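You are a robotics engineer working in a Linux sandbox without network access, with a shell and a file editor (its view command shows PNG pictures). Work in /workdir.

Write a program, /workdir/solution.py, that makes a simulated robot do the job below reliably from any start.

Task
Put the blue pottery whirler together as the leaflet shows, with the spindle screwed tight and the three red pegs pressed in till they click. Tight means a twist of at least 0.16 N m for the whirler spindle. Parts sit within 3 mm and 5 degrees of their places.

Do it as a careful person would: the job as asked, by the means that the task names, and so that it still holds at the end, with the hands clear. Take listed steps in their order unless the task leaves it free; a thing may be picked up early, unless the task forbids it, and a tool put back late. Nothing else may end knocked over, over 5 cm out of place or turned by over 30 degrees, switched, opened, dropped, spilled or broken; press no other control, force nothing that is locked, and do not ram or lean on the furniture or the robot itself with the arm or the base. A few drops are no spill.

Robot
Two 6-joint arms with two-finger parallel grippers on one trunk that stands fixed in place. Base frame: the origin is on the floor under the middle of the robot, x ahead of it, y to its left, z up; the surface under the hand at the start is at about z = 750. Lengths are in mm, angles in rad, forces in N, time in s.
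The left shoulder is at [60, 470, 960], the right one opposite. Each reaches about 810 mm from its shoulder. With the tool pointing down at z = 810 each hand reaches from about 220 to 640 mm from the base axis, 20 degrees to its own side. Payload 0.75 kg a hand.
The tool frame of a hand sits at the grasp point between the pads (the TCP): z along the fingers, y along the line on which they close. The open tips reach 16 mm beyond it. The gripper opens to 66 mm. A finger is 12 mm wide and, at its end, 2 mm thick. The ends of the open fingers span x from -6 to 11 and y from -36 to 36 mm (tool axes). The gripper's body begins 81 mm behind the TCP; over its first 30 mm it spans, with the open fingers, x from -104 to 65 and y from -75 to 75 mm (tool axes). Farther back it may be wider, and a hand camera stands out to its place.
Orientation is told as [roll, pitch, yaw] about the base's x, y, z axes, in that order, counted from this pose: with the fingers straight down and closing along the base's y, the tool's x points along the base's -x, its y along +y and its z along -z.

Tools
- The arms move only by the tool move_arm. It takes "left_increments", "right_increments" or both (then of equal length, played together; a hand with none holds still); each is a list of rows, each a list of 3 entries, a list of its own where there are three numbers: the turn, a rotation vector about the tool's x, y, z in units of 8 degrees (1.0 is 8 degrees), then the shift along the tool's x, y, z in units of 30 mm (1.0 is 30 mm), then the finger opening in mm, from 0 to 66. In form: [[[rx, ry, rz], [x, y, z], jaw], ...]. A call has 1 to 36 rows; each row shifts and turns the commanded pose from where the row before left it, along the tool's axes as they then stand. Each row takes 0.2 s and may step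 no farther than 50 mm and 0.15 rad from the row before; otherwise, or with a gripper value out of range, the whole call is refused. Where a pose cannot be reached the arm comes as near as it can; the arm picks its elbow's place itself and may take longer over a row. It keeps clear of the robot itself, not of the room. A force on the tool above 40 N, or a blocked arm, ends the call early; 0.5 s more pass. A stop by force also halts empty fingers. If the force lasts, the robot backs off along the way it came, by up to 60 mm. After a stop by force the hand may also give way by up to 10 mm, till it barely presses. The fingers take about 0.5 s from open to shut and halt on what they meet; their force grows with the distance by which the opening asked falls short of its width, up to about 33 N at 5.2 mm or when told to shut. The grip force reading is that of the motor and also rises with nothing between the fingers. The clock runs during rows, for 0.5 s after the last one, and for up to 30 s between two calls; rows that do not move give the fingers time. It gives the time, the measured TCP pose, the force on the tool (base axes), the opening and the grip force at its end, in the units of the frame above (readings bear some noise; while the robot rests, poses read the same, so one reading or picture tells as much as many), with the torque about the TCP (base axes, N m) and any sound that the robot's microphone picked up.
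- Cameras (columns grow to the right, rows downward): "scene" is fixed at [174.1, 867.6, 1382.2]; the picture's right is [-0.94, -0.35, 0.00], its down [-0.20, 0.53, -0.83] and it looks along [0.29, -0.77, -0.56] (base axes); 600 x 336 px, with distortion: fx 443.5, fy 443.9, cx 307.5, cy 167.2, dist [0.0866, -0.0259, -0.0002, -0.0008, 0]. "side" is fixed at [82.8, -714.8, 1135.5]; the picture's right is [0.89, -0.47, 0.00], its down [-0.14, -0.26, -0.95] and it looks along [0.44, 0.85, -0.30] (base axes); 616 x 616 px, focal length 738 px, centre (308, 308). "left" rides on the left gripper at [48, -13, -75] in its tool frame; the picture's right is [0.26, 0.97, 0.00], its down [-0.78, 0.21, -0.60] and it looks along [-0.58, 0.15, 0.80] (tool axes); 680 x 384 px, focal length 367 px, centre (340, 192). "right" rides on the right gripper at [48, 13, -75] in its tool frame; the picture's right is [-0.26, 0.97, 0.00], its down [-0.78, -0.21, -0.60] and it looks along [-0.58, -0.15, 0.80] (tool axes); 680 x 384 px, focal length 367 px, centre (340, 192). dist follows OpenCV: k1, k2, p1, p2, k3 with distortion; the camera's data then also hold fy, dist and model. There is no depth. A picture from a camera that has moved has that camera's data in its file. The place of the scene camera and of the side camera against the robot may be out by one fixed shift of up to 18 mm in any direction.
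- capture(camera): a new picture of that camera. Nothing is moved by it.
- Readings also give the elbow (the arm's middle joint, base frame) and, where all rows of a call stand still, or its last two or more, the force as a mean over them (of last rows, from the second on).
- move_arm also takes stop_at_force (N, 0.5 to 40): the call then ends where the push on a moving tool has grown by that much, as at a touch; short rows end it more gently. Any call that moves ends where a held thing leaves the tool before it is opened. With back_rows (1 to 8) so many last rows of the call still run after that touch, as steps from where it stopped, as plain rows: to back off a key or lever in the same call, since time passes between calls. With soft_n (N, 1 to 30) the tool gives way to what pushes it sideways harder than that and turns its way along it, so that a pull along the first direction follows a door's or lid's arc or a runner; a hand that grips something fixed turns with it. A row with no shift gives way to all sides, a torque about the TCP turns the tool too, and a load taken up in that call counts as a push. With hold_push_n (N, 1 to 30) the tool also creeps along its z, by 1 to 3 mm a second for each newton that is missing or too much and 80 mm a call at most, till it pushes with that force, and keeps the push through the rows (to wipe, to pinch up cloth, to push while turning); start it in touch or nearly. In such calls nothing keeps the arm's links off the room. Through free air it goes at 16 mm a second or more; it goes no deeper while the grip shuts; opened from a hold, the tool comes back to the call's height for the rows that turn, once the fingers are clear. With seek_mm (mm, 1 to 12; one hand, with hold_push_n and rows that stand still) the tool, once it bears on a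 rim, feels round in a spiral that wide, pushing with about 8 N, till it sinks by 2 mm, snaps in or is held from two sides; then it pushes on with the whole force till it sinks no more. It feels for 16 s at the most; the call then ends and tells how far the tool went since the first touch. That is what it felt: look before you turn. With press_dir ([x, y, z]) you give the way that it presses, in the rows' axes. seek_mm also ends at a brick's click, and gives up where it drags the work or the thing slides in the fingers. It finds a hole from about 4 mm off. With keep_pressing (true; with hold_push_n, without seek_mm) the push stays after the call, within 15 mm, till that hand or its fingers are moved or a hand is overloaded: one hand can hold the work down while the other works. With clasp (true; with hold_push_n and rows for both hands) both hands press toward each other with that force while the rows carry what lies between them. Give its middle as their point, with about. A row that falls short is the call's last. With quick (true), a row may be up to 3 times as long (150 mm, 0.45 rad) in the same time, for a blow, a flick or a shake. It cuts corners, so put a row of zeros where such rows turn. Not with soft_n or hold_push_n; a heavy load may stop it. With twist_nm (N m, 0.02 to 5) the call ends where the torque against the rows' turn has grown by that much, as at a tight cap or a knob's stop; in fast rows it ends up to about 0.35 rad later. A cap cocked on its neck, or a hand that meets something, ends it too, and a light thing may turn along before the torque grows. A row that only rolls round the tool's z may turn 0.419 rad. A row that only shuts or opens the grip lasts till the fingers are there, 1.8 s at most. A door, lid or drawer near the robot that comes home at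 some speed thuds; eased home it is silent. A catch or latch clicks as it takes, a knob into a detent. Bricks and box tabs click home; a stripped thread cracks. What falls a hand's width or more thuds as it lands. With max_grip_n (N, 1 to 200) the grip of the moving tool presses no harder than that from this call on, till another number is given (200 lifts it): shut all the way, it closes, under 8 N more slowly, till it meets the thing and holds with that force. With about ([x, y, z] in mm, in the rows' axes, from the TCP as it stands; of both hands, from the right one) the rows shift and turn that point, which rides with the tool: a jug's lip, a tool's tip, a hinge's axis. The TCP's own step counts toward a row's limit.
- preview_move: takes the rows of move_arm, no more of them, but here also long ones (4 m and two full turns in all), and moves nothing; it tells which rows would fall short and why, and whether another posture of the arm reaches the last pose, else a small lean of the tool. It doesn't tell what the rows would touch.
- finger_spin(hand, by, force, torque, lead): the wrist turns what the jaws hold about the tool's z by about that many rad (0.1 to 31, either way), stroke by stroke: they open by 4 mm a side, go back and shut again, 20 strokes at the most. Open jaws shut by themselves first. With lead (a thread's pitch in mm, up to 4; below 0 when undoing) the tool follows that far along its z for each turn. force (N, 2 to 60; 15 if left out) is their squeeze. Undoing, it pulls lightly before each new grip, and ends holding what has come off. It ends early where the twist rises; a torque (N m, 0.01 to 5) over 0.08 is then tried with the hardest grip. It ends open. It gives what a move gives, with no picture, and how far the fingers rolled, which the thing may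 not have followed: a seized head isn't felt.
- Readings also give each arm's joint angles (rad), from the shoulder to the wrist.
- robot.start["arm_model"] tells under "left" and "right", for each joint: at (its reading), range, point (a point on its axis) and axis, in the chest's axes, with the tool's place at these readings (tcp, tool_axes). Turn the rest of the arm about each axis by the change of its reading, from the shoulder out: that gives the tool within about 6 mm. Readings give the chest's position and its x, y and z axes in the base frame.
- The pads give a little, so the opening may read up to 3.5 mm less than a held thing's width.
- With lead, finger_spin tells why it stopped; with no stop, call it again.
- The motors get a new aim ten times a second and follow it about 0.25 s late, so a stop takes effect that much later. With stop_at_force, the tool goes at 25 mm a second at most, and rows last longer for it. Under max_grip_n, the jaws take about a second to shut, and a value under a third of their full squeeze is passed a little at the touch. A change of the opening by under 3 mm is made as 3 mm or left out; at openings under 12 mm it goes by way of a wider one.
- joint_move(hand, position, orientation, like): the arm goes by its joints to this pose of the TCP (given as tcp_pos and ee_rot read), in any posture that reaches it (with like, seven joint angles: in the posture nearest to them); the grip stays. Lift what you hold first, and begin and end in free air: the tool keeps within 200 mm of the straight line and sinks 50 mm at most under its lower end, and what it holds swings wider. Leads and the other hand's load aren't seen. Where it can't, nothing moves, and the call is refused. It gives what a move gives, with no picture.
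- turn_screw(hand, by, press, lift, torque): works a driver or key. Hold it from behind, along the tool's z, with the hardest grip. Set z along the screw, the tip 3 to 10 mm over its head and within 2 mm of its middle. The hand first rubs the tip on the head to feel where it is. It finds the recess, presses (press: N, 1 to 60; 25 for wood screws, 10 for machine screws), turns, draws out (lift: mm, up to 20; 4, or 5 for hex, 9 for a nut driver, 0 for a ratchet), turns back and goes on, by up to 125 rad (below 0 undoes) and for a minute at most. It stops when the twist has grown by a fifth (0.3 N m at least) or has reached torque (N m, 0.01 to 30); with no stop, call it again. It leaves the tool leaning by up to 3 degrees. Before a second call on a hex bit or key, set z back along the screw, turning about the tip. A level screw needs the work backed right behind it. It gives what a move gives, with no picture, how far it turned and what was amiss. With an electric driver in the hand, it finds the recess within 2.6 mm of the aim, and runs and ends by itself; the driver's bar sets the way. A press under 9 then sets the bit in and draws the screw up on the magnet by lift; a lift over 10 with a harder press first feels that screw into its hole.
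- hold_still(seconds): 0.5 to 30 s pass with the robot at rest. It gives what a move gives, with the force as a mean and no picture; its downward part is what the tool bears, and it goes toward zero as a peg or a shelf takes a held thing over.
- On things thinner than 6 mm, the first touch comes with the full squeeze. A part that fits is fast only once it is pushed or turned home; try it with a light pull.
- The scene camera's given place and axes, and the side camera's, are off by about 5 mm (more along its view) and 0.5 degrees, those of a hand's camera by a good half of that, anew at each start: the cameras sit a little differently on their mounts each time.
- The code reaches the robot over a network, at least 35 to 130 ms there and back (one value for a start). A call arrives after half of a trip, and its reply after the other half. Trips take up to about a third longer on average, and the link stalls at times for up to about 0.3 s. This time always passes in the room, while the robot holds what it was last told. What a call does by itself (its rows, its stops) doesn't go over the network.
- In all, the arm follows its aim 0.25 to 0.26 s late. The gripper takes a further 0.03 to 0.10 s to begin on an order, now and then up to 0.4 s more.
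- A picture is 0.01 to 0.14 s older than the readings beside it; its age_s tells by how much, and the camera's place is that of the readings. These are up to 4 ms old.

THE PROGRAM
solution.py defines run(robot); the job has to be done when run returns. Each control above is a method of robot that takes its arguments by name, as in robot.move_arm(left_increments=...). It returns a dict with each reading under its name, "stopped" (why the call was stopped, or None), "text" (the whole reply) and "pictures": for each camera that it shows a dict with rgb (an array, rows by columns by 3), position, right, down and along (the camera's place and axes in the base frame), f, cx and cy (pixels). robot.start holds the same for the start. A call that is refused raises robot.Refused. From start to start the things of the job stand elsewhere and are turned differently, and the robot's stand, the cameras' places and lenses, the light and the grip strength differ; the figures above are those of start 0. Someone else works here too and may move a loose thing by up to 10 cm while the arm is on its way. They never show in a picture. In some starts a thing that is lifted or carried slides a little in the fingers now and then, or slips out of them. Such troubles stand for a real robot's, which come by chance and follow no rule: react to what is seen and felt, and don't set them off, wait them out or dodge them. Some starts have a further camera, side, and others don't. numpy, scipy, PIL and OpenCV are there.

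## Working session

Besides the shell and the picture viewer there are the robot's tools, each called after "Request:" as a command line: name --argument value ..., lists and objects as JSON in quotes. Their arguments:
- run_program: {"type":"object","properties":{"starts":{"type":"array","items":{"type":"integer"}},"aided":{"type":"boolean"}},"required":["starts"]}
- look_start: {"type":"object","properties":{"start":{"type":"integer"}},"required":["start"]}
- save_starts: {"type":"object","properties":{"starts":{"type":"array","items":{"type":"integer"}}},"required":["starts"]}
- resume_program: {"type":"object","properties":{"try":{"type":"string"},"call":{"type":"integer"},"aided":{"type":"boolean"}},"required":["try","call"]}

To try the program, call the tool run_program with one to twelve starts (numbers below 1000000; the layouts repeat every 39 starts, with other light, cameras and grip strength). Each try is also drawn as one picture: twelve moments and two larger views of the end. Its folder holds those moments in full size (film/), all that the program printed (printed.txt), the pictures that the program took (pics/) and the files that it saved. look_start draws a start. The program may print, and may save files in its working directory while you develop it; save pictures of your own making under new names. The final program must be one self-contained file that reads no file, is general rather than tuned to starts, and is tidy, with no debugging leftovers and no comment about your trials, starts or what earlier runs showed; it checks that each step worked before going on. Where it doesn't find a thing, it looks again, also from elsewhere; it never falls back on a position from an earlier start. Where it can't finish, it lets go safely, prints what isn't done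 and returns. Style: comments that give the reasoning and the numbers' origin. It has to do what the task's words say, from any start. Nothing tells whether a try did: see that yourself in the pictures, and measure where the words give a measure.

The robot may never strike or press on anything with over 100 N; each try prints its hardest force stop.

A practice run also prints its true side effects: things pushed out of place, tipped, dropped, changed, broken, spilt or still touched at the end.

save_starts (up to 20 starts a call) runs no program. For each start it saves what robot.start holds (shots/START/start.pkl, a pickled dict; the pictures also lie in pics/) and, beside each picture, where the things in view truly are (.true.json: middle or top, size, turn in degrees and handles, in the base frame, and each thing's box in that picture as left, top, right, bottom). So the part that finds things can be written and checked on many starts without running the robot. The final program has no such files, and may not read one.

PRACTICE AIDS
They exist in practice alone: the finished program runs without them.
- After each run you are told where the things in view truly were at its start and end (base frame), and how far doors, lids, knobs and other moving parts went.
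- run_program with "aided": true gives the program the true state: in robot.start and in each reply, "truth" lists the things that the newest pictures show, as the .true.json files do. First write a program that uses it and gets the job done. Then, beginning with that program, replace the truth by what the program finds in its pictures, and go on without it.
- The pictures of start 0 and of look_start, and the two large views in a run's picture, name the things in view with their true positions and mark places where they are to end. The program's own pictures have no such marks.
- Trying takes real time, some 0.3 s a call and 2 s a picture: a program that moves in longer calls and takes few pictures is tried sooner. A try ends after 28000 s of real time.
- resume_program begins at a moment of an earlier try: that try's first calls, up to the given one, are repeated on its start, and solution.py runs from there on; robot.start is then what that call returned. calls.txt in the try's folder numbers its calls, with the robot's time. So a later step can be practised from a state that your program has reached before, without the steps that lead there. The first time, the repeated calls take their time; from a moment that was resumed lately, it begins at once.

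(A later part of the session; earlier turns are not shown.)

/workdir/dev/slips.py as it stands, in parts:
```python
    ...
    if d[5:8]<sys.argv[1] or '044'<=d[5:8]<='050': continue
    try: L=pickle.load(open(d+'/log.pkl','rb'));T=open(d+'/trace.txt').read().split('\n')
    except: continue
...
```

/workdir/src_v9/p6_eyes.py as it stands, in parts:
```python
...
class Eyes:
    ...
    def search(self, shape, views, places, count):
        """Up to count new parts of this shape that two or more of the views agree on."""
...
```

```bash
cd /workdir && grep -H "inserted 2.00" runs/0[3-6]*/trace.txt | sed 's/runs\///; s/\/trace.txt//' | awk '{print $1,$(NF-3),$(NF-2),$(NF-1),$NF}' | column -c 200; sed -n '/#141 /,/#170 /p' runs/060_start390/trace.txt | cut -c1-200 | head -30
```

```text
#141 t378 c82 whirler <foot [461.59 109.31 750.77] z[0. 0. 1.]> [foot [461.52 109.55 750.15] z[ 0. -0.  1.] m0.96 v0.95 t0.95]
#143 t384 c82 before <spindle [ 315.59 -169.66  763.3 ] z[ 0.99  0.03 -0.14]> [spindle [ 316.31 -170.54  761.46] z[ 0.99  0.   -0.13] m0.68 v0.76 t0.68]
#148 t388 c82 at [ 0.02 -0.21  0.37] [ 2.9  3.9 -1.4]
#149 t390 c82 gripped 33.70 [ 0.29 -0.07  0.29] [2.6 2.4 0.4]
#150 t391 c82 lifted 33.70 [ 0.7  1.  -5.9] [ 0.71 25.32  1.86 -2.68 -1.64 -1.02]
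#151 t391 c83 load <spindle [19.98 -0.    0.6 ] z[ 0.87  0.   -0.5 ]> P[20.2  -0.04  0.7 ]z[ 0.87  0.   -0.49] [spindle [ 316.14 -171.44  814.95] z[ 0.99  0.   -0.15] m0.81 v0.59 t0.82]
#154 t402 c83 hover [-0.31 -0.6  -2.74]
#155 t402 c83 load <spindle [20.2  -0.04  0.7 ] z[ 0.87  0.   -0.49]> P[20.21 -0.04  0.7 ]z[ 0.87  0.   -0.49] [spindle [460.61 109.15 836.23] z[ 0.01 -0.    1.  ] m0.76 v0.60 t0.44]
#155 t402 c83 group [-0.08 -0.43  0.25  0.04  0.01 -0.  ] 0.90 0.19
#156 t403 c84 hover [-0.42 -0.5  -0.94]
#157 t404 c84 dip [-0.15 -0.8  -0.37] [0. 0.] [-0.5 -2.6  2.1] 33.70
#158 t405 c84 dip [ 0.14 -1.   -1.89] [0. 0.] [0.  2.2 3.4] 33.70
#159 t406 c84 dip [ 0.28 -0.83 -2.06] [0. 0.] [0.8 6.  4.8] 33.70
#160 t407 c84 dip [-0.24 -1.09 -1.94] [-0.61 -0.88] [ 7.9 13.1 -4.1] 33.70
#161 t409 c84 dip [ 0.06 -0.92 -2.6 ] [1.12 0.53] [-5.6 -6.9  5.3] 33.70
#162 t410 c84 dip [ 0.05 -0.88 -2.51] [0. 0.] [-0.5  0.7  5. ] 33.70
#162 t410 c84 inserted 2.00 [ 0.05 -0.88 -2.51]
#163 t412 c84 released [-0.84  0.34 -2.8 ]
#168 t425 c84 whirler <foot [461.52 109.55 750.15] z[0. 0. 1.]> [foot [461.08 109.36 749.75] z[ 0.01 -0.    1.  ] m0.93 v0.61 t0.90]
#168 t425 c84 spindle [spindle [461.09 109.4  826.89] z[ 0.03 -0.02  1.  ] m0.88 v1.00 t0.42]
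#176 t446 c84 stroke 15.10 0.15 [ 1.2 -1.4  1.7] True
#179 t450 c84 spindle [spindle [460.65 108.95 826.4 ] z[-0.01  0.01  1.  ] m0.76 v1.00 t0.85]
#183 t463 c84 stroke 15.10 0.17 [-6.3  5.5 -0.7] True
#186 t468 c85 spindle [spindle [460.63 108.9  825.16] z[-0.01  0.01  1.  ] m0.80 v1.00 t0.87]
#188 t479 c85 stroke 15.00 0.16 [ 1.3 -1.3 -0.1] True
#191 t484 c85 spindle [spindle [460.94 108.68 824.26] z[-0.01  0.    1.  ] m0.84 v1.00 t0.87]
#193 t494 c85 stroke 15.00 0.13 [-0.2 -0.4 -0.2] True
#196 t499 c85 spindle [spindle [460.13 109.35 822.14] z[-0.02  0.01  1.  ] m0.82 v1.00 t0.91]
#202 t506 c85 hex 29.60
#210 t529 c85 spindle [spindle [460.62 109.36 820.58] z[-0.  0.  1.] m0.88 v1.00 t0.97]bash: column: command not found
```

```bash
cd /workdir && sed -n '/^#29[0-9] /,/^#33[0-9] /p' runs/060_start401/trace.txt | cut -c1-240 | head -50; echo; sed -n '/^#389 /,/^#410 /p' runs/060_start332/trace.txt | cut -c1-240 | head -30
```

```text
#290 t631 c95 dip [-1.51  1.68 -0.33] [ 0. -0.] [-3.3  4.2 -3. ] 40.90
#291 t632 c95 dip [-0.54  0.82 -4.24] [ 0. -0.] [-5.8  4.8 -2.1] 40.90
#292 t633 c95 dip [-0.66  0.54 -8.18] [ 0. -0.] [-6.6  5.6 -2.9] 40.90
#292 t633 c95 inserted 27.00 [-0.66  0.54 -8.18]
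#293 t634 c95 lower [-0.42  0.09  8.93] [ 12.7 -11.   -5.9] 40.90 left
#294 t635 c95 lower [0.51 0.06 1.73] [ 6.4 -7.3 -3.3] 40.90 left
#294 t635 c95 left 1.73
#295 t636 c95 released [0.41 0.11 0.18]
#298 t639 c95 on shaft 80.00 [head [451.72 114.94 829.39] z[-0.   -0.01  1.  ] m0.75 v0.68 t0.98]
#298 t639 c95 step <<run_path>.Job object at 0x7fa7a65ae660>
#298 t639 c99 plan <peg [ 305.47 -119.51  758.  ] z[1.   0.07 0.  ]> 1.96 right H(w16 jaw30 h5 tilt-55 c0.0) P[0. 0. 0.]z[0. 0. 1.] None
#302 t656 c100 whirler <head [451.69 115.05 830.16] z[0. 0. 1.]> [head [452.02 114.29 828.92] z[ 0.   -0.01  1.  ] m0.76 v0.93 t0.98]
#304 t662 c100 before <peg [ 305.47 -119.51  758.  ] z[1.   0.07 0.  ]> [peg [ 304.66 -118.96  755.54] z[1.   0.05 0.  ] m0.90 v1.00 t0.90]
#309 t668 c100 at [-0.28 -0.06 -1.05] [ 1.5  0.4 -0.1]
#310 t670 c100 gripped 0.00 [-0.47  0.6  -1.14] [-2.3 -2.6  0.3]
#311 t671 c100 released [ 0.2  0.2 -0.5]
#313 t674 c100 trouble the peg is not between the fingers attempt:2404 press_in:2316 fetch:1949 take:1699 grasp:1695
#320 t690 c101 search 0.88 [peg [ 384.75 -141.68  756.39] z[ 1.   -0.01 -0.  ] m0.87 v1.00 t0.82] 2 True [peg [ 384.94 -141.81  755.81] z[ 1.  0. -0.] m0.93 v1.00 t0.81]
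#320 t690 c101 search 0.72 [peg [ 395.17 -141.85  756.43] z[-1. -0. -0.] m0.59 v1.00 t0.80] 2 True [peg [ 395.79 -141.87  755.85] z[-1.   -0.01 -0.  ] m0.58 v1.00 t0.80]
#320 t690 c105 plan <peg [ 384.75 -141.68  758.  ] z[ 1.   -0.01  0.  ]> 2.26 right H(w16 jaw30 h5 tilt60 c0.0) P[0. 0. 0.]z[0. 0. 1.] None
#323 t704 c105 whirler <head [452.02 114.29 828.92] z[0. 0. 1.]> [head [452.13 114.52 828.76] z[ 0. -0.  1.] m0.73 v0.95 t0.98]
#325 t708 c105 before <peg [ 384.75 -141.68  758.  ] z[ 1.   -0.01  0.  ]> [peg [ 383.93 -142.28  755.07] z[ 1.    0.01 -0.  ] m0.79 v1.00 t0.94]
#329 t713 c106 at [-0.65  0.77  0.67] [4.7 2.4 0.6]
#330 t714 c106 gripped 14.30 [-0.45  0.76  0.88] [7.  3.  2.8]

#389 t840 c119 whirler <head [449.12 119.31 828.61] z[0. 0. 1.]> [head [450.21 118.66 827.67] z[-0.01 -0.    1.  ] m0.75 v0.97 t0.92]
#389 t840 c119 in boss [-0.1   0.17  0.16] [peg [409.05 156.91 878.02] z[ 0.03 -0.    1.  ] m0.85 v1.00 t0.90]
#389 t840 c119 step <<run_path>.Job object at 0x7f3b11baa660>
#389 t840 c120 plan <peg [330.14 245.65 758.  ] z[0.87 0.5  0.  ]> 1.82 left H(w16 jaw30 h5 tilt-42 c0.0) P[0. 0. 0.]z[0. 0. 1.] None
#391 t846 c120 whirler <head [450.21 118.66 827.67] z[0. 0. 1.]> [head [449.52 118.64 828.96] z[-0.   -0.01  1.  ] m0.69 v0.92 t0.91]
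#393 t852 c121 before <peg [330.14 245.65 758.  ] z[0.87 0.5  0.  ]> [peg [322.09 240.09 757.99] z[0.8 0.6 0. ] m0.17 v1.00 t0.00]
#393 t852 c121 trouble the peg is not where it was attempt:2404 press_in:2316 fetch:1949 take:1699 grasp:1675
#399 t863 c121 search 0.89 [peg [261.13 192.33 756.26] z[0.81 0.59 0.01] m0.81 v1.00 t0.83] 2 True [peg [260.58 192.56 755.66] z[0.82 0.57 0.01] m0.87 v1.00 t0.80]
#399 t863 c122 search 0.68 [peg [268.48 197.81 756.17] z[-0.81 -0.59 -0.  ] m0.62 v1.00 t0.77] 2 True [peg [268.53 197.94 756.01] z[-0.82 -0.57 -0.  ] m0.63 v1.00 t0.80]
#399 t863 c123 plan <peg [261.13 192.33 758.  ] z[0.81 0.59 0.  ]> 1.85 left H(w16 jaw30 h5 tilt-46 c0.0) P[0. 0. 0.]z[0. 0. 1.] None
#401 t868 c123 whirler <head [449.52 118.64 828.96] z[0. 0. 1.]> [head [449.94 118.41 828.9 ] z[-0.01  0.    1.  ] m0.69 v0.89 t0.88]
#403 t875 c124 before <peg [261.13 192.33 758.  ] z[0.81 0.59 0.  ]> [peg [260.78 192.44 756.63] z[ 0.81  0.59 -0.  ] m0.85 v1.00 t0.92]
#407 t879 c124 at [-0.9  -0.07 -0.08] [ 2.8 -1.5  2.9]
#408 t881 c124 gripped 14.70 [-0.38  0.01  0.48] [ 1.7 -0.5  4.8]
#409 t882 c124 lifted 14.70 [ 5.1 -2.4 -5.7] [ 1.71 17.1   6.8  -8.29 -4.99  1.71]
#410 t882 c124 load <peg [-1.54  0.   16.14] z[ 0.72  0.   -0.69]> P[-0.7  -0.17 15.96]z[ 0.72  0.   -0.69] [peg [262.46 193.47 811.35] z[ 0.8  0.6 -0. ] m0.95 v0.54 t0.98]
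```

```bash
cd /workdir && python3 - <<'EOF'
import glob,re
for f in sorted(glob.glob('runs/0[3-6]*/trace.txt')):
    L=[l for l in open(f) if ' inserted 2.00' in l]
    if L: print(f[5:-10],' | '.join(re.search(r'\[(.*)\]',l).group(1) for l in L))
EOF
```

```text
032_start2 -0.5   0.04 -0.3  |  0.03  0.57 -0.72 | -0.58 -0.04 -0.99 | -0.07 -0.03 -1.47
032_start3 -0.38 -0.39 -1.89
032_start40  0.12 -0.7  -2.35
032_start47 -0.71 -0.33 -2.41
032_start48 -0.49 -0.94 -2.1 
033_start0  0.65  0.34 -0.76 |  2.57  0.06 -0.63 | -1.   -1.14 -0.54 |  1.33 -0.08 -1.05
033_start10 -0.78 -0.3  -1.32
033_start11 -0.01 -0.65 -1.9 
033_start12 -0.07  0.41 -0.29 |  0.26 -0.46 -0.22 |  1.66 -0.04 -0.33 |  1.42 -0.69 -0.15 | -0.02 -1.02 -1.79
033_start4 -0.32  0.26 -1.69
033_start5  0.15 -0.24 -1.57
033_start6 -0.25 -0.71 -1.86
034_start10 -0.7  -0.74  2.75 | -1.03 -0.95 -1.55
034_start4 -0.68  1.08 -1.41
034_start5  0.4   0.09 -1.36
034_start6  1.15 -0.66 -0.82 | -0.77 -0.86 -1.51
036_start14 -0.47 -0.47 -2.16
036_start15  0.54 -0.33 -2.8 
036_start8  0.13  0.41 -2.57
036_start9  1.47 -1.38 -1.44
037_start16 -0.02 -0.67 -0.81 |  0.07 -0.61 -0.51 |  0.22 -0.28 -1.12
037_start17 -0.8   0.71 -1.13
037_start18 -0.78  0.26 -2.03
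037_start19 -0.22  0.21 -2.19
038_start20 -0.5   0.07 -2.64
038_start21  1.04  0.26 -1.12
038_start22  0.24  0.47 -0.97 | -0.54  0.42 -1.26
038_start23 -0.22  0.49 -2.02
039_start24 -2.55  0.38 -5.44
039_start25 -0.28  0.39 -1.49
039_start26  0.06 -0.71 -1.23
039_start27 -0.61 -0.57 -2.43
040_start28  0.08 -0.48 -2.03
040_start29 -0.59 -1.38 -2.03
040_start30 -0.69 -0.33 -2.42
040_start31  0.55 -0.37 -1.72
041_start32 -0.42 -0.9  -2.16
041_start33 -0.27  0.89 -2.17
041_start34 -0.01  0.05 -2.54
041_start35 -0.2  -0.92 -0.49 | -0.57 -1.21 -0.21 |  1.    0.26 -0.71 |  0.46  0.54 -0.68 |  1.14 -0.31 -1.63
042_start36 -0.62 -0.01 -4.7 
042_start37 -1.68 -0.01 -4.53
042_start38  0.08 -0.64 -1.75
042_start7 -0.43  0.53 -1.65
043_start118 -1.16 -0.17 -1.89
043_start125  0.68 -0.17 -1.26
043_start130 -0.84  0.72 -1.57
043_start138 -0.31 -0.21 -1.67
051_start169 -0.11 -0.36 -1.9  | -0.38  0.41 -1.7 
051_start201 -0.49 -0.77 -2.09
051_start215 -0.18  0.51 -2.49
051_start226  0.   -0.58 -1.86
052_start222 -1.19  1.26 -2.62
052_start229 -0.36  0.18 -2.43
052_start233  0.07  0.22 -1.49
058_start318 -0.71 -0.31 -1.75
058_start345  0.68 -0.91 -1.96
058_start353 -0.67  0.48 -2.29
058_start367 -0.64 -0.18 -0.6  | -1.27 -1.59 -6.17
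059_start349 -0.22 -0.29 -2.45
059_start353 -1.25  0.7  -2.28
059_start383 -0.64 -0.51 -1.49
059_start386 -0.2  -0.05  3.29 | -0.01 -0.44 -2.17
060_start208 -0.71  0.68 -1.91
060_start332  0.38  0.19 -1.88
060_start390  0.09 -0.75 -0.52 |  0.87  0.1  -0.16 |  1.55 -0.13 -0.82 |  1.18 -0.16 -0.74 |  0.05 -0.88 -2.51
060_start401 -0.82  0.82 -2.38
```

```bash
cd /workdir && cat src/p0* src/p2*
```

```text
"""Put the pottery whirler together as its leaflet shows.

Order of the leaflet: foot, spindle (screwed in), washer, ball ring, washer,
head, three pegs (pressed in).

The arms are soft and their readings are degrees off, so the program first
calibrates each arm and its camera by looking at the foot from several sides.
Parts are found by fitting the edges of their models to the hand cameras'
pictures: on the table before each grip, in the fingers before each fitting,
and on the whirler afterwards. Lengths are in mm, angles in rad, forces in N.
A pose is a 4 x 4 matrix in the base frame; most helpers take stacks of them.
"""
import copy
import itertools

import cv2
import numpy as np
from numpy.linalg import inv, norm
from scipy.spatial.transform import Rotation

X, Y, Z = np.eye(3)
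DEG = np.pi / 180
TABLE = 750.0  # The task's table height; calibration makes it exact by definition.


class Trouble(Exception):
    """A step did not work out; the caller looks again and retries, or gives up."""


class Lost(Exception):
    """The job cannot be finished."""


class Missing(Trouble):
    """A part has to be looked for anew."""

    def __init__(self, thing, why='is not where it was'):
        super().__init__(f'the {thing.shape.name} {why}')
        self.thing = thing


class Hemmed(Missing):
    """No grip can get at a part."""


# ------------------------------------------------------------------ geometry

def unit(v):
    return v / np.maximum(norm(v, axis=-1, keepdims=True), 1e-12)


def shift(v):
    v = np.asarray(v, float)
    pose = np.tile(np.eye(4), v.shape[:-1] + (1, 1))
    pose[..., :3, 3] = v
    return pose


def turn(axis, angle=1.0):
    vector = np.asarray(axis, float) * np.asarray(angle, float)[..., None]
    pose = shift(np.zeros(vector.shape))
    matrices = Rotation.from_rotvec(vector.reshape(-1, 3)).as_matrix()
    pose[..., :3, :3] = matrices.reshape(vector.shape + (3,))
    return pose


def frame(axes, origin):
    """The pose whose axes are nearest to the given (rounded) columns."""
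    u, _, vt = np.linalg.svd(axes)
    pose = shift(origin)
    pose[:3, :3] = u @ vt
    return pose


def spot(pose):
    return pose[..., :3, 3]


def carry(pose, points):
    return points @ np.swapaxes(pose[..., :3, :3], -1, -2) + pose[..., None, :3, 3]


def nudge(pose, step):
    """Shift a pose by step[:3] and turn it about its origin by step[3:] (base axes)."""
    moved = turn(step[..., 3:]) @ pose
    moved[..., :3, 3] = spot(pose) + step[..., :3]
    return moved


def between(start, end):
    """The step with which nudge takes start to end."""
    matrices = end[..., :3, :3] @ np.swapaxes(start[..., :3, :3], -1, -2)
    vector = Rotation.from_matrix(matrices.reshape(-1, 3, 3)).as_rotvec()
    return np.concatenate([spot(end) - spot(start), vector.reshape(matrices.shape[:-1])], -1)


def aligned(place, pose):
    """place, turned about its own z to be as like pose as it can be."""
    m = inv(place) @ pose
    return place @ turn(Z, np.arctan2(m[1, 0] - m[0, 1], m[0, 0] + m[1, 1]))


def lean(pose):
    """The angle between a pose's z and the vertical."""
    return np.arccos(np.clip(pose[..., 2, 2], -1, 1))


def apart(a, b):
    """The level distance between points."""
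    return norm((a - b)[..., :2], axis=-1)


def grid(*axes):
    return np.stack(np.meshgrid(*axes, indexing='ij'), -1).reshape(-1, len(axes)).astype(float)


def spread(reach, step):
    """Evenly spaced values from -reach to reach, 0 among them."""
    count = int(reach / step + 1e-6)
    return np.arange(-count, count + 1) * step


def around(count):
    return np.arange(count) * 2 * np.pi / count


def scattered(total, count):
    """Up to count indices, spread by the golden ratio so that no pattern is missed."""
    return np.unique(np.int32(np.arange(count) * 0.618034 % 1 * total))


def circle(radius, height, count):
    angles = around(count)
    return np.c_[radius * np.cos(angles), radius * np.sin(angles), np.full(count, float(height))]


# -------------------------------------------------------------- part models

class Piece:
    """A convex (radius, height) profile, turned about z or swept along an outline."""

    def __init__(self, profile, outline=None, at=(0, 0), step=3.0):
        self.profile = np.array(profile, float)
        self.at = np.r_[at, 0.0]
        self.round = outline is None
        if self.round:
            count = 72 if self.profile[:, 0].max() > 30 else 32
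            # Slightly enlarged, so that the polygon's sides straddle the circle.
            outline = circle(1 + (np.pi / count) ** 2 / 2.5, 0, count)[:, :2]
        outline = np.array(outline, float)
        sides = np.roll(outline, -1, 0) - outline
        self.walls = unit(np.c_[sides[:, 1], -sides[:, 0]])
        self.widths = (self.walls * outline).sum(1)
        runs = np.roll(self.profile, -1, 0) - self.profile
        faces = unit(np.c_[runs[:, 1], -runs[:, 0]])
        real = self.profile[:, 0] + np.roll(self.profile[:, 0], -1) > 0  # The axis is no face.
        self.faces, self.levels = faces[real], (faces * self.profile).sum(1)[real]
        corners = np.array([np.c_[outline * r, np.full(len(outline), z)] for r, z in self.profile])
        normals = unit(np.array([np.c_[self.walls * a, np.full(len(outline), b)] for a, b in faces]))
        edges = []  # Point, direction, and the normals of the two faces that meet there.
        for i, j in np.ndindex(corners.shape[:2]):
            start = corners[i, j]
            for end, other in ((corners[i, (j + 1) % len(outline)], normals[i - 1, j]),
                               (corners[(i + 1) % len(corners), j], normals[i, j - 1])):
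                length = norm(end - start)
                if length > 0.3 and normals[i, j] @ other < 0.99999 and norm((start + end)[:2]) > 0.2:
                    count = max(1, int(length / step + 0.43))
                    edges += [(self.at + start + (end - start) * (k + 0.5) / count,
                               (end - start) / length, normals[i, j], other) for k in range(count)]
        self.edges = np.array(edges)
        # Convex bits that together make up the piece: one for each side, if it has a bore.
        sectors = np.concatenate([corners, np.roll(corners, 1, 1)]).swapaxes(0, 1) + self.at
        self.bits = sectors if self.profile[:, 0].min() > 0 else sectors.reshape(1, -1, 3)

    def distance(self, points):
        """At most the distance to the surface; below 0 inside."""
        points = points - self.at
        if self.round:
            radius = np.hypot(points[..., 0], points[..., 1])
        else:
            radius = (points[..., :2] @ self.walls.T - self.widths).max(-1) + 1
        return (np.stack([radius, points[..., 2]], -1) @ self.faces.T - self.levels).max(-1)


def rod(*profile, **options):
    """A piece without a bore, from the outer points of its profile."""
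    return Piece([(0, profile[0][1]), *profile, (0, profile[-1][1])], **options)


def block(half_x, half_y, bottom, top, angle=0.0, **options):
    corners = np.array([[1, -1], [1, 1], [-1, 1], [-1, -1]]) * [half_x, half_y]
    return rod((1, bottom), (1, top), outline=corners @ turn(Z, angle)[:2, :2].T, **options)


def drawn_circle(radius, height, at=(0, 0)):
    """Edges for a circle that shows on a top face, such as the dark of a hole."""
    count = int(np.clip(3 * radius, 12, 48))
    points, up = circle(radius, height, count), np.tile(Z, (count, 1))
    return np.stack([points + np.r_[at, 0], unit(np.cross(up, points)), up, -up], 1)


PROBES = np.geomspace(1, 70, 10)[:, None]  # Where along a line of sight a part may hide its own edge.


class Shape:
    """A part's model: its edges for the cameras, its body for keeping clear.

    marks are points on it that show its colour. rests lists how it can lie on
    a flat top (the pose over the touched point, for heading 0); headings is how
    many different headings the search tries.
    """

    def __init__(self, name, pieces, colour=None, marks=(), drawn=(), rests=(np.eye(4),), headings=(0.0,)):
        self.name, self.pieces, self.colour = name, pieces, colour
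        self.marks, self.rests, self.headings = np.array(marks, float), np.array(rests), np.array(headings)
        edges = list(drawn)
        for piece in pieces:
            bare = np.ones(len(piece.edges), bool)
            for other in pieces:
                if other is not piece:
                    bare &= other.distance(piece.edges[:, 0]) > 0.05
            edges.append(piece.edges[bare])
        self.edges = np.vstack(edges)
        # Creases of under 60 degrees are too faint to count on, except as outlines.
        self.sharp = (self.edges[:, 2] * self.edges[:, 3]).sum(1) < 0.52
        self.planes = (self.edges[:, 2:] * self.edges[:, :1]).sum(2)
        self.low, self.high = self.edges[:, 0].min(0), self.edges[:, 0].max(0)
        self.middle = (self.low + self.high) / 2
        self.radius = norm(self.edges[:, 0] - self.middle, axis=1).max()
        self.skin = self.edges[scattered(len(self.edges), 120), 0]
        self.bits = [bit for piece in pieces for bit in piece.bits]

    def distance(self, points):
        return np.min([piece.distance(points) for piece in self.pieces], 0)

    def poses(self, headings):
        return (turn(Z, headings)[:, None] @ self.rests).reshape(-1, 4, 4)

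    def slants(self):
        """Poses about its middle in which it may lie when it has fallen on something."""
        if len(self.headings) > 1:
            turns = (turn(Z, self.headings)[:, None] @ turn(Y, (90 + spread(60, 15)) * DEG)).reshape(-1, 4, 4)
            turns = np.r_[turns, turn(Y, [0, np.pi])]
        else:
            turns = turn(np.concatenate([circle(14 * k * DEG, 0, max(1, 5 * k)) for k in range(4)]))
        return turns @ shift(-self.middle)

    def seen(self, pose, eye, most=None):
        """Points and directions (own frame) of the edges that show from eye."""
        points, along = self.edges[:, 0], self.edges[:, 1]
        eye = carry(inv(pose), eye[None])[0]
        a, b = (self.edges[:, 2:] @ eye > self.planes).T
        shows = np.flatnonzero((a != b) | (a & self.sharp))
        if most:
            shows = shows[scattered(len(shows), most)]
        probes = points[shows, None] + unit(eye - points[shows])[:, None] * PROBES
        shows = shows[(self.distance(probes) > -0.15).all(1)]
        return points[shows], along[shows]


def lying(height, rise=0.0):
    """A pin-like part on its side, its top end toward +x and raised by the angle rise."""
    return shift(Z * height) @ turn(Y, np.pi / 2 - rise)


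# The parts' dimensions were measured in close pictures of them. Foot, head, rings
# and board have their origin in the middle of their underside; spindle and peg
# have it half way along, with z toward the end that is up in the whirler.
FOOT_TOP, FOOT_BOSS = 42.0, 24.0
SPINDLE_TIP, HEX_BOTTOM, HEX_TOP, SPINDLE_TOP = -37.0, -28.0, -12.0, 37.0
PEG_TIP, PEG_SHOULDER, PEG_TOP = -21.0, -10.2, 21.0
HEAD_TOP, HUB = 40.0, 21.0
BOSSES = circle(56, HEAD_TOP, 3)
BOARD_TOP, POST_TOP = 18.0, 26.0
POSTS = np.array([[x, -30, POST_TOP] for x in (-90, -15, 60)], float)

FOOT = Shape(
    'foot',
    [rod((68, 0), (68, 13.3), (61, 19.7), (50, 23.6), (36, 26.4), (24, 28.3)),
     Piece([(6.7, 27), (FOOT_BOSS, 27), (FOOT_BOSS, 39.5), (21.8, FOOT_TOP), (6.7, FOOT_TOP)])],
    'blue', np.r_[circle(58, 21, 10), circle(36, 27, 6)], [drawn_circle(5.24, 39.5)])
# The spindle lies on its hexagon. Its shaft rests on the same top (8 degrees
# down), or on the board's edge (12 degrees up), where it may have rolled onto a corner.
SPINDLE = Shape(
    'spindle',
    [rod((1, HEX_BOTTOM), (1, HEX_TOP), outline=carry(turn(Z, np.pi / 6), circle(17.32, 0, 6))[:, :2]),
     rod((8, HEX_TOP - 0.5), (8, 35.5), (6.5, SPINDLE_TOP)),
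     rod((4.6, SPINDLE_TIP), (4.6, HEX_BOTTOM + 0.5))],
    'grey', np.outer([0, -22, -16, -8, 8, 16, 24, 32], Z),
    rests=[lying(13.3, -8 * DEG), lying(21, 12 * DEG), lying(22.5, 12 * DEG) @ turn(Z, 30 * DEG)], headings=around(36))
PEG = Shape(
    'peg',
    [rod((8, PEG_SHOULDER), (8, 18.3), (5.3, PEG_TOP)), rod((3, PEG_TIP), (4, -20), (4, PEG_SHOULDER + 0.5))],
    'red', np.outer([3, -7, -2, 8, 13, 18], Z), rests=[lying(8)], headings=around(24))
END_FOR_END = shift((PEG_SHOULDER + PEG_TOP) * Z) @ turn(X, np.pi)  # Leaves a peg's red body where it is.
WASHER = Shape(
    'washer', [Piece([(8.5, 1), (9.5, 0), (18.4, 0), (19, 0.6), (19, 6.4), (18.4, 7), (9.5, 7), (8.5, 6)])],
    'grey', circle(16, 7, 10))
# The ball ring's cage is 5.3 thick; its balls stand out to 8.
BALL_RING = Shape(
    'ball ring', [Piece([(8.5, 1.35), (18.4, 1.35), (19, 1.95), (19, 6.05), (18.4, 6.65), (8.5, 6.65)])],
    'warm', circle(17.5, 6.65, 10))
THICKNESS = {WASHER: 7.0, BALL_RING: 8.0}
# The head's round pieces are searched for first, because they need no heading.
RIM = Shape('rim', [Piece([(66, 26), (80, 26), (80, HEAD_TOP), (66, HEAD_TOP)]), rod((HUB, 0), (HUB, HEAD_TOP))],
            'grey', np.r_[[HEAD_TOP * Z], circle(14, HEAD_TOP, 3), circle(70, HEAD_TOP, 12)])
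HEAD = Shape(
    'head',
    RIM.pieces
    + [block(23.5, 3.65, 30, HEAD_TOP, angle, at=middle[:2], step=5)
       for angle, middle in zip(around(3), -circle(43, 0, 3))]
    + [block(14, 3.65, 30, HEAD_TOP, angle, at=middle[:2], step=5)
       for angle, middle in zip(around(3), circle(33.5, 0, 3))]
    + [Piece([(4.8, 26), (11, 26), (11, HEAD_TOP), (4.8, HEAD_TOP)], at=boss[:2]) for boss in BOSSES],
    'grey', RIM.marks, headings=around(90)[:30])
BOARD = Shape(
    'board', [block(125, 60, 0, BOARD_TOP, step=8)]
    + [rod((14, BOARD_TOP), (14, POST_TOP), (6, POST_TOP + 5), at=post[:2], step=30) for post in POSTS],
    drawn=[drawn_circle(r, BOARD_TOP, (x, 30)) for x, r in ((-90, 4.6), (-30, 4.6), (30, 4.6), (95, 5.3))],
    headings=around(120))
# The leaflet is 420 wide and 306 tall, and leans back by 30 degrees from its lower edge.
LEANING = shift(5 * Z) @ turn(Y, 30 * DEG)
SHEET = Shape('sheet', [block(1, 210, 0, 306, step=14)], 'grey', grid([-1], spread(200, 50), [12, 150]),
              rests=[LEANING], headings=spread(21, 3) * DEG)
LEAFLET = Shape('leaflet', [block(70, 210, 0, 306, at=(69, 0), step=14)])  # With the stand behind it.

# A finger as its outline in the hand's camera gives it: corners as x, distance out
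# from the jaw's face, z. It is a wedge whose middle lies 2.6 off the tool's axis,
# with a round lump at its root.
PAD_X, FINGERTIP, OPEN = 2.6, 16.0, 66.0
WEDGE = np.array([[PAD_X + side * x, out, z] for side in (-1, 1) for x, out, z in
                  ((5.1, 0, FINGERTIP), (5.1, 2.8, FINGERTIP), (28.5, 6.8, -62), (22, 34.3, -62))])
LUMP = np.array([[x, out, z] for out in (8, 34) for x, z in ((0, -48), (24, -45), (32, -53), (34, -66), (0, -66))])


def both_fingers(points, width):
    return np.array([(points + Y * width / 2) * [1, side, 1] for side in (-1, 1)])


class Group:
    """Things that stand together, as one model to fit; its frame is that of the first."""

    colour = None

    def __init__(self, things):
        self.members = [(thing.shape, inv(things[0].pose) @ thing.pose) for thing in things]

    def seen(self, pose, eye):
        edges, inner_eye = [], carry(inv(pose), eye[None])
        for shape, place in self.members:
            points, along = shape.seen(pose @ place, eye)
            edges.append((carry(place, points), along @ place[:3, :3].T))
        points, along = (np.concatenate(column) for column in zip(*edges))
        probes = points[:, None] + unit(inner_eye - points)[:, None] * PROBES
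        shows = np.all([shape.distance(carry(inv(place), probes)) > -0.5 for shape, place in self.members], (0, 2))
        return points[shows], along[shows]


class OpenFingers:
    """The open fingers as a model to fit: they show how the camera sits on its hand."""

    colour = None

    @staticmethod
    def seen(pose, eye, most=None):
        eye = carry(inv(pose), eye[None])
        points, along = [], []
        for corners in both_fingers(WEDGE, OPEN):
            rays = corners - eye
            outline = corners[cv2.convexHull(np.float32(rays[:, :2] / rays[:, 2:]), returnPoints=False)[:, 0]]
            for start, end in zip(outline, np.roll(outline, -1, 0)):
                points += list(np.linspace(start, end, 2 + int(norm(end - start) ** 0.7 * 2.5))[1:-1])
                along += [unit(end - start)] * (len(points) - len(along))
        near_tip = np.flatnonzero(np.array(points)[:, 2] > -30)
        if most:
            near_tip = near_tip[scattered(len(near_tip), most)]
        return np.array(points)[near_tip], np.array(along)[near_tip]
```

```bash
cd /workdir && cat src/p3*
```

```text
# -------------------------------------------------------------------- vision

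GLARE = 248  # Pixels this bright have lost their colour.


class View:
    """A hand camera's picture, and where that camera stood."""

    def __init__(self, picture, arm):
        self.arm, self.width, self.load = arm, arm.width, copy.copy(arm.load)
        told = frame(np.c_[picture['right'], picture['down'], picture['along']], picture['position'])
        self.q = arm.untold(told @ inv(arm.mount))
        self.rgb = picture['rgb']
        self.focal, self.centre = picture['f'], np.array([picture['cx'], picture['cy']]) - 0.5
        self.size = np.array(self.rgb.shape[1::-1])
        self.place()

    def place(self):
        """Take up the arm's present calibration, and blank out the fingers."""
        self.camera, self.tool = self.arm.camera(self.q), self.arm.tool(self.q)
        self.eye = spot(self.camera)
        self.free, self.maps = self.between_fingers(self.arm, self.width), {}
        self.heeded = np.ones_like(self.free)  # Where edges count.

    def between_fingers(self, arm, width=OPEN, load=None):
        """The pixels that an arm's fingers, and what they hold, leave free in its camera."""
        mask, tool = np.ones(self.rgb.shape[:2], np.uint8), self.camera @ inv(arm.lens())
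        for corners in (*both_fingers(WEDGE, width), *both_fingers(LUMP, width)):
            self.blank(mask, carry(tool, corners))
        for bit in load.shape.bits if load else []:
            self.blank(mask, carry(tool @ load.pose, bit))
        return mask

    def blank(self, mask, points, margin=3):
        points = points[(points - self.eye) @ self.camera[:3, 2] > 5]
        if len(points):
            outline = cv2.convexHull(np.int32(np.clip(self.project(points), -5000, 5000).round()))
            cv2.fillConvexPoly(mask, outline, 0)
            cv2.polylines(mask, [outline], True, 0, 2 * margin + 1)

    def beside(self, things, load=True):
        """The free pixels that none of these things covers, nor the load."""
        mask = self.between_fingers(self.arm, self.width, self.load if load else None)
        for thing in things:
            for bit in thing.shape.bits:
                self.blank(mask, carry(thing.pose, bit))
        return mask

    def past(self, things, load=True):
        """This view, for what shows beside these things and the load."""
        view = copy.copy(self)
        view.free, view.maps = self.beside(things, load), {}
        return view

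    def only(self, colour):
        """This view without the edges that lie away from a colour."""
        view = copy.copy(self)
        view.heeded, view.maps = cv2.dilate(np.uint8(self.colour(colour) > 0.5), np.ones((5, 5))), {}
        return view

    def pixels(self, local):
        return local[..., :2] / np.maximum(local[..., 2:], 1) * self.focal + self.centre

    def project(self, points):
        return self.pixels((points - self.eye) @ self.camera[:3, :3])

    def look_up(self, image, pixels, outside=0):
        u, v = np.moveaxis(np.clip(pixels + 0.5, 2, self.size - 3).astype(int), -1, 0)
        return np.where((u > 2) & (v > 2) & (u < self.size[0] - 3) & (v < self.size[1] - 3), image[v, u], outside)

    def shows(self, points):
        return self.look_up(self.free, self.project(points)) > 0

    def tints(self):
        """Per pixel, log(red / blue) and log(red / green): these ignore brightness."""
        red, green, blue = np.log(cv2.blur(self.rgb, (3, 3)).astype(np.float32) + 8).transpose(2, 0, 1)
        return red - blue, red - green

    def wood(self):
        """Tints from the middle of the work area, most of which is bare table."""
        points = grid(np.arange(280, 620, 8), np.arange(-220, 340, 8), [TABLE])
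        pixels = self.project(points[self.shows(points)])
        pixels = pixels[self.look_up(self.rgb[..., 0], pixels) < GLARE]
        return np.array([self.look_up(tint, pixels) for tint in self.tints()])

    def colour(self, name):
        """How well each pixel has a colour (0 to 1), judged against the table's wood."""
        if name not in self.maps:
            warmth, redness = (tint - wood for tint, wood in zip(self.tints(), self.arm.wood))
            margin = {'blue': -0.6 - warmth, 'red': redness - 0.4,
                      'grey': np.minimum(-0.15 - warmth, warmth + 1.0),
                      'warm': np.minimum(warmth + 0.15, 0.4 - redness)}[name]  # Wood and brass.
            fits = np.clip(0.5 + margin * 6, 0, 1)
            if name in ('grey', 'warm'):  # In glare, wood and metal look alike.
                fits[self.rgb[..., :2].min(2) >= GLARE] = 0.55
            self.maps[name] = np.where(self.free, fits, 0.3).astype(np.float32)
        return self.maps[name]

    def red_overlap(self, pose):
        """The pixels in which a peg's red body and the red round about it coincide, and those in either."""
        body, pin = PEG.bits
        masks = np.ones((3,) + self.free.shape, np.uint8)
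        for mask, points in zip(masks, (body, pin, (body - body.mean(0)) * 2.2 + body.mean(0))):
            self.blank(mask, carry(pose, points), 0)
        body, pin, near = (masks == 0) & (self.free > 0)
        if carry(inv(pose), self.eye[None])[0, 2] < PEG_SHOULDER:  # The pin stands in front.
            body &= ~pin
        red = near & (self.colour('red') > 0.5)
        return (body & red).sum(), (body | red).sum()

    def stark(self):
        """The picture with departures from the wood's colour stressed, and shadows on it subdued."""
        if 'stark' not in self.maps:
            warmth, redness = self.arm.wood
            wood = unit(np.exp([0, -redness, -warmth]))
            self.maps['stark'] = self.rgb @ np.float32(2 * np.eye(3) - 1.3 * np.outer(wood, wood))
        return self.maps['stark']

    def edge_maps(self, slack):
        """For eight directions, how clear an edge runs that way within slack pixels."""
        if 0 not in self.maps:
            smooth = cv2.GaussianBlur(self.stark(), (0, 0), 0.8)
            dx, dy = cv2.Sobel(smooth, -1, 1, 0, scale=1 / 8), cv2.Sobel(smooth, -1, 0, 1, scale=1 / 8)
            xx, xy, yy = (dx * dx).sum(2), (dx * dy).sum(2), (dy * dy).sum(2)
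            across = [s * s * xx - 2 * s * c * xy + c * c * yy for c, s, _ in np.float32(circle(1, 0, 16)[:8])]
            # Wood grain and noise stay under 3 grey levels a pixel; 15 is a sure edge.
            strength = np.clip((np.sqrt(xx + yy) - 3) / 12, 0, 1) * self.free * self.heeded
            self.maps[0] = np.uint8([255 * strength * np.clip(a / (xx + yy + 1), 0, 1) ** 4 for a in across])
        if slack not in self.maps:
            wide, narrow = (cv2.getStructuringElement(cv2.MORPH_ELLIPSE, (2 * r + 1,) * 2) for r in (slack, slack // 2))
            maps = np.array([cv2.dilate(m, wide) // 2 + cv2.dilate(m, narrow) // 2 for m in self.maps[0]])
            maps[:, self.free == 0] = maps[:, [0, -1]] = maps[:, :, [0, -1]] = 70  # Unseen: neither for nor against.
            self.maps[slack] = maps
        return self.maps[slack]

    def rate(self, shape, poses, offsets, slack):
        """Scores (0 to 1) for each pose at each offset; edges may be slack mm off."""
        middle = offsets.mean(0)
        pixels = self.focal * slack / norm(spot(poses[0]) + middle - self.eye)
        maps = self.edge_maps(int(np.clip(round(pixels), 1, 12)))
        axes = self.camera[:3, :3]
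        moves = np.float32(offsets @ axes)[:, None]

        def indices(points):
            local = np.float32((points - self.eye) @ axes) + moves
            scale = self.focal / np.maximum(local[..., 2], 1)
            return [np.clip(local[..., k] * scale + np.float32(self.centre[k] + 0.5), 0, self.size[k] - 1).astype(int)
                    for k in (1, 0)]

        scores = []
        for pose in poses:
            points, along = shape.seen(pose, self.eye - middle, 90)
            points, along = carry(pose, points), along @ pose[:3, :3].T
            du, dv = (self.project(points + middle + along) - self.project(points + middle)).T
            ways = np.round(np.arctan2(dv, du) * 8 / np.pi).astype(int) % 8
            score = maps[(ways, *indices(points))].mean(1) / 255
            if shape.colour:
                score = 0.7 * score + 0.3 * self.colour(shape.colour)[tuple(indices(carry(pose, shape.marks)))].mean(1)
            scores.append(score)
        return np.array(scores)

    def edges(self, points, along, reach):
        """Look reach pixels to both sides of model edges for the picture's edge.

        Gives the normals in the picture, how far along them the edge lies, its
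        contrast, and whether the place can be seen at all.
        """
        pixels = self.project(points)
        tangents = unit(self.project(points + 0.2 * along) - pixels)
        normals = np.c_[-tangents[:, 1], tangents[:, 0]]
        steps = spread(reach + 1.5, 0.5)
        where = (pixels[:, None, None] + steps[:, None, None] * normals[:, None, None]
                 + spread(1.5, 1.5)[:, None] * tangents[:, None, None])
        samples = cv2.remap(self.stark(), np.float32(where.reshape(len(points), -1, 2)), None, cv2.INTER_LINEAR,
                            borderMode=cv2.BORDER_REPLICATE)
        profile = samples.reshape(where.shape[:3] + (3,)).mean(2)
        slope = norm(profile[:, 4:] - profile[:, :-4], axis=2)
        before, here, after, steps = slope[:, :-2], slope[:, 1:-1], slope[:, 2:], steps[3:-3]
        peaks = here * (here >= before) * (here > after) * self.look_up(self.heeded, where[:, 3:-3, 1])
        best = np.arange(len(points)), (peaks * np.exp(-0.8 * (steps / reach) ** 2)).argmax(1)
        bend = np.minimum(before[best] - 2 * here[best] + after[best], -1e-6)
        offsets = steps[best[1]] + np.clip(0.25 * (before[best] - after[best]) / bend, -0.5, 0.5)
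        clear = self.look_up(self.free, pixels) * self.look_up(self.free, pixels + offsets[:, None] * normals)
        return normals, offsets, peaks[best] * clear, clear > 0


def doubt(sizes, axes=np.eye(4)):
    """The information matrix of a pose known to these sizes (mm, degrees) along axes."""
    rotation = np.kron(np.eye(2), axes[:3, :3])
    return rotation @ np.diag((np.array(sizes, float) * ([1] * 3 + [DEG] * 3)) ** -2.0) @ rotation.T


class Fit:
    """A model drawn onto the edges in some views, starting from a guess.

    match is the share of its visible edges that the pictures confirm, visible the
    share that is in view, tint how well the colour agrees, and knowledge the
    information that the edges gave.
    """

    def __init__(self, shape, guess, views, prior, slack=3.0):
        self.shape, self.pose = shape, guess
        widest = np.clip(slack * views[-1].focal / norm(spot(guess) - views[-1].eye), 3, 14)
        for reach in np.r_[np.geomspace(widest, 2, 5), 1.5]:
            rows, offsets, contrast, clear = (np.concatenate(column) for column in
                                              zip(*[self.compare(view, reach) for view in views]))
            step, drift = np.zeros(6), between(guess, self.pose)
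            for _ in range(6):
                # Faint edges count less, and far ones are likely something else's.
                weights = np.clip((contrast - 7) / 14, 0, 1) / (1 + ((offsets - rows @ step) * 4 / reach) ** 2)
                self.knowledge = rows.T @ (rows * weights[:, None])
                step = np.linalg.solve(self.knowledge + prior, rows.T @ (weights * offsets) - prior @ drift)
            self.pose = nudge(self.pose, step)
        self.visible = clear.mean()
        self.match = ((contrast > 10) & (np.abs(offsets - rows @ step) < 1)).sum() / (clear.sum() + 3)
        self.tint = 1.0
        if shape is PEG:
            both, either = np.sum([view.red_overlap(self.pose) for view in views], 0)
            self.tint = both / (either + 5)
        elif shape.colour:
            marks = carry(self.pose, shape.marks)
            tints = [view.look_up(view.colour(shape.colour), view.project(marks))[view.shows(marks)] for view in views]
            self.tint = (np.concatenate(tints).sum() + 0.25) / (sum(map(len, tints)) + 0.5)

    @property
    def worth(self):
        """What tells rival fits apart; only a peg's colour is clear enough for that."""
        return self.match + self.tint * (self.shape is PEG)

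    def compare(self, view, reach):
        points, along = self.shape.seen(self.pose, view.eye)
        points = carry(self.pose, points)
        normals, offsets, contrast, clear = view.edges(points, along @ self.pose[:3, :3].T, reach)
        # How each point's picture moves along its normal as the model shifts and turns.
        local = (points - view.eye) @ view.camera[:3, :3]
        inward = -(normals * local[:, :2]).sum(1) / local[:, 2]
        pull = np.c_[normals, inward] * view.focal / local[:, 2:] @ view.camera[:3, :3].T
        return np.c_[pull, np.cross(points - spot(self.pose), pull)], offsets, contrast, clear


def best_poses(views, shape, poses, offsets, slack, count=3):
    """The best-rated poses that lie clearly apart, as (score, pose)."""
    scores = np.mean([view.rate(shape, poses, offsets, slack) for view in views], 0)
    found = []
    for _ in range(min(count, len(offsets))):
        which, where = np.unravel_index(scores.argmax(), scores.shape)
        found.append((scores[which, where], shift(offsets[where]) @ poses[which]))
        scores[np.ix_(norm(poses[:, :3, :3] - poses[which, :3, :3], axis=(1, 2)) < 0.6,
                      norm(offsets - offsets[where], axis=1) < 4 * slack)] = 0
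    return found


def showing_best(views, masks, points, count):
    """The views that show these points best: most of them, and from near."""
    worth = np.array([view.look_up(mask, view.project(points)).mean() ** 2 / norm(view.eye - points.mean(0))
                      for view, mask in zip(views, masks)])
    return [views[k] for k in np.argsort(-worth)[:count] if worth[k] > 0.25 * worth.max()]


def scan(views, masks, shape, places, step, fallen=False):
    """Guesses (score, pose) for a part from the pixels in masks.

    It rests on one of places, or if it has fallen, it lies aslant with its middle there.
    """
    poses = shape.slants() if fallen else shape.poses(shape.headings)
    middles, pin = places + carry(poses[0], shape.middle[None]), len(shape.headings) > 1
    # The part's colour must show there from most sides; that spares most of the search.
    shown, votes = np.zeros((2, len(views), len(places)))
    for k, (view, mask) in enumerate(zip(views, masks)):
        shown[k] = view.look_up(mask, view.project(middles)) * (norm(middles - view.eye, axis=1) < 560)
        there = shown[k] > 0
        if pin:
            tint, marks = cv2.dilate(view.colour(shape.colour), np.ones((5, 5))), middles[there, None]
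        else:
            tint, marks = view.colour(shape.colour), places[there, None] + carry(poses[0], shape.marks[::2])
        votes[k, there] = view.look_up(tint, view.project(marks), 0.4).mean(1)
    keep = votes.sum(0) > 0.57 * shown.sum(0) + 0.02
    if pin:  # So must edges, close by.
        busy = [view.look_up(cv2.blur(view.edge_maps(0).max(0), (25, 25)), view.project(middles)) for view in views]
        keep &= ((np.array(busy) - 25.0) * shown).sum(0) > 0
    places, shown = places[keep], shown[:, keep]
    # Wood shows round a part on the table, but not round things on the floor.
    round_about = places[:, None] + circle(min(shape.radius, 85) + 8, 0, 8)
    wood = [view.look_up(view.colour('warm'), view.project(round_about), 0.3).mean(1) for view in views]
    keep = fallen | (((np.array(wood) - 0.42) * shown).sum(0) > 0)
    # Which edges show depends on the direction of sight, so the search goes by tiles.
    places, found = places[keep], []
    tiles = np.unique(places // [70, 70, 40 if fallen else 5], axis=0, return_inverse=True)[1].ravel()
    for tile in np.unique(tiles):
        own = places[tiles == tile]
        best = showing_best(views, masks, np.resize(own, shape.skin.shape) + carry(poses[0], shape.skin), 2)
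        found += best_poses(best, shape, poses, own, 0.7 * step, 2) if best else []
    return sorted(found, key=lambda guess: -guess[0])
```

Request:
run_program --starts '[402,403,404,405]'

```text
start 402: the program ran to its end; ended at 1035 s after 498 calls; force stops 0; side effects: none; picture: runs/061_start402/film.png
truly, at the start (base frame, mm): bearing washer middle [360.0, -115.0, 779.0], turned 90.0 degrees; ball ring middle [435.0, -115.0, 780.0], turned 90.0 degrees; bearing washer middle [510.0, -115.0, 779.0], turned 90.0 degrees; spoked whirler head middle [407.0, 323.0, 770.0], turned 172.0 degrees; whirler spindle middle [572.0, -160.0, 773.0], turned 163.0 degrees; centring peg middle [382.0, 7.0, 758.0], turned -31.0 degrees; centring peg middle [416.0, -179.0, 758.0], turned 11.0 degrees; centring peg middle [282.0, -120.0, 758.0], turned 7.0 degrees; cast whirler foot middle [460.0, 115.0, 771.0], turned -90.0 degrees; whirler parts board middle [450.0, -85.0, 765.0], turned -90.0 degrees; leaflet middle [735.0, 182.0, 883.0], turned -95.0 degrees
truly, at the end (base frame, mm): bearing washer middle [461.0, 115.0, 826.0], turned 122.0 degrees; ball ring middle [461.0, 115.0, 819.0], turned -160.0 degrees; bearing washer middle [460.0, 115.0, 811.0], turned 50.0 degrees; spoked whirler head middle [461.0, 115.0, 850.0], turned -159.0 degrees; whirler spindle middle [461.0, 115.0, 821.0], turned 138.0 degrees; centring peg middle [495.0, 158.0, 880.0], turned 160.0 degrees; centring peg middle [405.0, 124.0, 880.0], turned -106.0 degrees; centring peg middle [481.0, 63.0, 880.0], turned -84.0 degrees
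Trouble: the spindle is not where it was
Done: spindle screwed tight
Done: first washer
Done: ball ring
Done: second washer
Done: head
Done: first peg
Done: second peg
Trouble: the peg is not where it was
Done: third peg

start 403: the program ran to its end; ended at 866 s after 406 calls; force stops 0; side effects: none; picture: runs/061_start403/film.png
truly, at the start (base frame, mm): bearing washer middle [396.0, -76.0, 779.0], turned 90.0 degrees; ball ring middle [471.0, -77.0, 780.0], turned 90.0 degrees; bearing washer middle [546.0, -77.0, 779.0], turned 90.0 degrees; spoked whirler head middle [438.0, 304.0, 770.0], turned -93.0 degrees; whirler spindle middle [304.0, 157.0, 763.0], turned 34.0 degrees; centring peg middle [640.0, -145.0, 758.0], turned 166.0 degrees; centring peg middle [281.0, 46.0, 758.0], turned -127.0 degrees; centring peg middle [594.0, 64.0, 758.0], turned -178.0 degrees; cast whirler foot middle [460.0, 115.0, 771.0], turned -90.0 degrees; whirler parts board middle [487.0, -47.0, 765.0], turned -90.0 degrees; leaflet middle [750.0, 205.0, 883.0], turned -87.0 degrees
truly, at the end (base frame, mm): bearing washer middle [459.0, 117.0, 811.0], turned 107.0 degrees; ball ring middle [459.0, 117.0, 819.0], turned 15.0 degrees; bearing washer middle [459.0, 116.0, 826.0], turned 65.0 degrees; spoked whirler head middle [459.0, 116.0, 850.0], turned -161.0 degrees; whirler spindle middle [459.0, 116.0, 821.0], turned -72.0 degrees; centring peg middle [476.0, 63.0, 880.0], turned -153.0 degrees; centring peg middle [404.0, 127.0, 880.0], turned 39.0 degrees; centring peg middle [495.0, 158.0, 880.0], turned 29.0 degrees
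Done: spindle screwed tight
Done: first washer
Done: ball ring
Done: second washer
Done: head
Done: first peg
Done: second peg
Done: third peg

start 404: the program ran to its end; ended at 810 s after 397 calls; force stops 0; side effects: none; picture: runs/061_start404/film.png
truly, at the start (base frame, mm): bearing washer middle [328.0, -158.0, 779.0], turned 91.0 degrees; ball ring middle [402.0, -158.0, 780.0], turned 91.0 degrees; bearing washer middle [477.0, -157.0, 779.0], turned 91.0 degrees; spoked whirler head middle [423.0, 322.0, 770.0], turned 75.0 degrees; whirler spindle middle [317.0, 70.0, 763.0], turned 42.0 degrees; centring peg middle [572.0, 77.0, 758.0], turned 85.0 degrees; centring peg middle [514.0, -22.0, 758.0], turned 125.0 degrees; centring peg middle [609.0, -87.0, 758.0], turned 38.0 degrees; cast whirler foot middle [460.0, 115.0, 771.0], turned -90.0 degrees; whirler parts board middle [417.0, -127.0, 765.0], turned -89.0 degrees; leaflet middle [739.0, 164.0, 883.0], turned -90.0 degrees
truly, at the end (base frame, mm): bearing washer middle [459.0, 115.0, 826.0], turned 29.0 degrees; ball ring middle [459.0, 115.0, 819.0], turned -2.0 degrees; bearing washer middle [459.0, 116.0, 811.0], turned 23.0 degrees; spoked whirler head middle [459.0, 115.0, 850.0], turned -158.0 degrees; whirler spindle middle [459.0, 115.0, 821.0], turned 124.0 degrees; centring peg middle [493.0, 159.0, 880.0], turned 40.0 degrees; centring peg middle [479.0, 63.0, 880.0], turned -101.0 degrees; centring peg middle [403.0, 123.0, 880.0], turned -66.0 degrees
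Done: spindle screwed tight
Done: first washer
Done: ball ring
Done: second washer
Done: head
Done: first peg
Done: second peg
Done: third peg

start 405: the program ran to its end; ended at 821 s after 383 calls; force stops 0; side effects: none; picture: runs/061_start405/film.png
truly, at the start (base frame, mm): bearing washer middle [331.0, -132.0, 779.0], turned 94.0 degrees; ball ring middle [405.0, -127.0, 780.0], turned 94.0 degrees; bearing washer middle [480.0, -122.0, 779.0], turned 94.0 degrees; spoked whirler head middle [435.0, 280.0, 770.0], turned -133.0 degrees; whirler spindle middle [558.0, -33.0, 771.0], turned -68.0 degrees; centring peg middle [404.0, -249.0, 758.0], turned -14.0 degrees; centring peg middle [303.0, 129.0, 758.0], turned -142.0 degrees; centring peg middle [306.0, -201.0, 758.0], turned 139.0 degrees; cast whirler foot middle [410.0, 65.0, 771.0], turned -90.0 degrees; whirler parts board middle [419.0, -96.0, 765.0], turned -86.0 degrees; leaflet middle [714.0, 40.0, 883.0], turned -89.0 degrees
truly, at the end (base frame, mm): bearing washer middle [411.0, 63.0, 811.0], turned -45.0 degrees; ball ring middle [411.0, 64.0, 819.0], turned -15.0 degrees; bearing washer middle [410.0, 63.0, 826.0], turned 94.0 degrees; spoked whirler head middle [411.0, 64.0, 850.0], turned 42.0 degrees; whirler spindle middle [411.0, 64.0, 821.0], turned 95.0 degrees; centring peg middle [465.0, 75.0, 880.0], turned -107.0 degrees; centring peg middle [394.0, 11.0, 880.0], turned -144.0 degrees; centring peg middle [373.0, 105.0, 880.0], turned -107.0 degrees
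Done: spindle screwed tight
Done: first washer
Done: ball ring
Done: second washer
Done: head
Done: first peg
Done: second peg
Done: third peg
```

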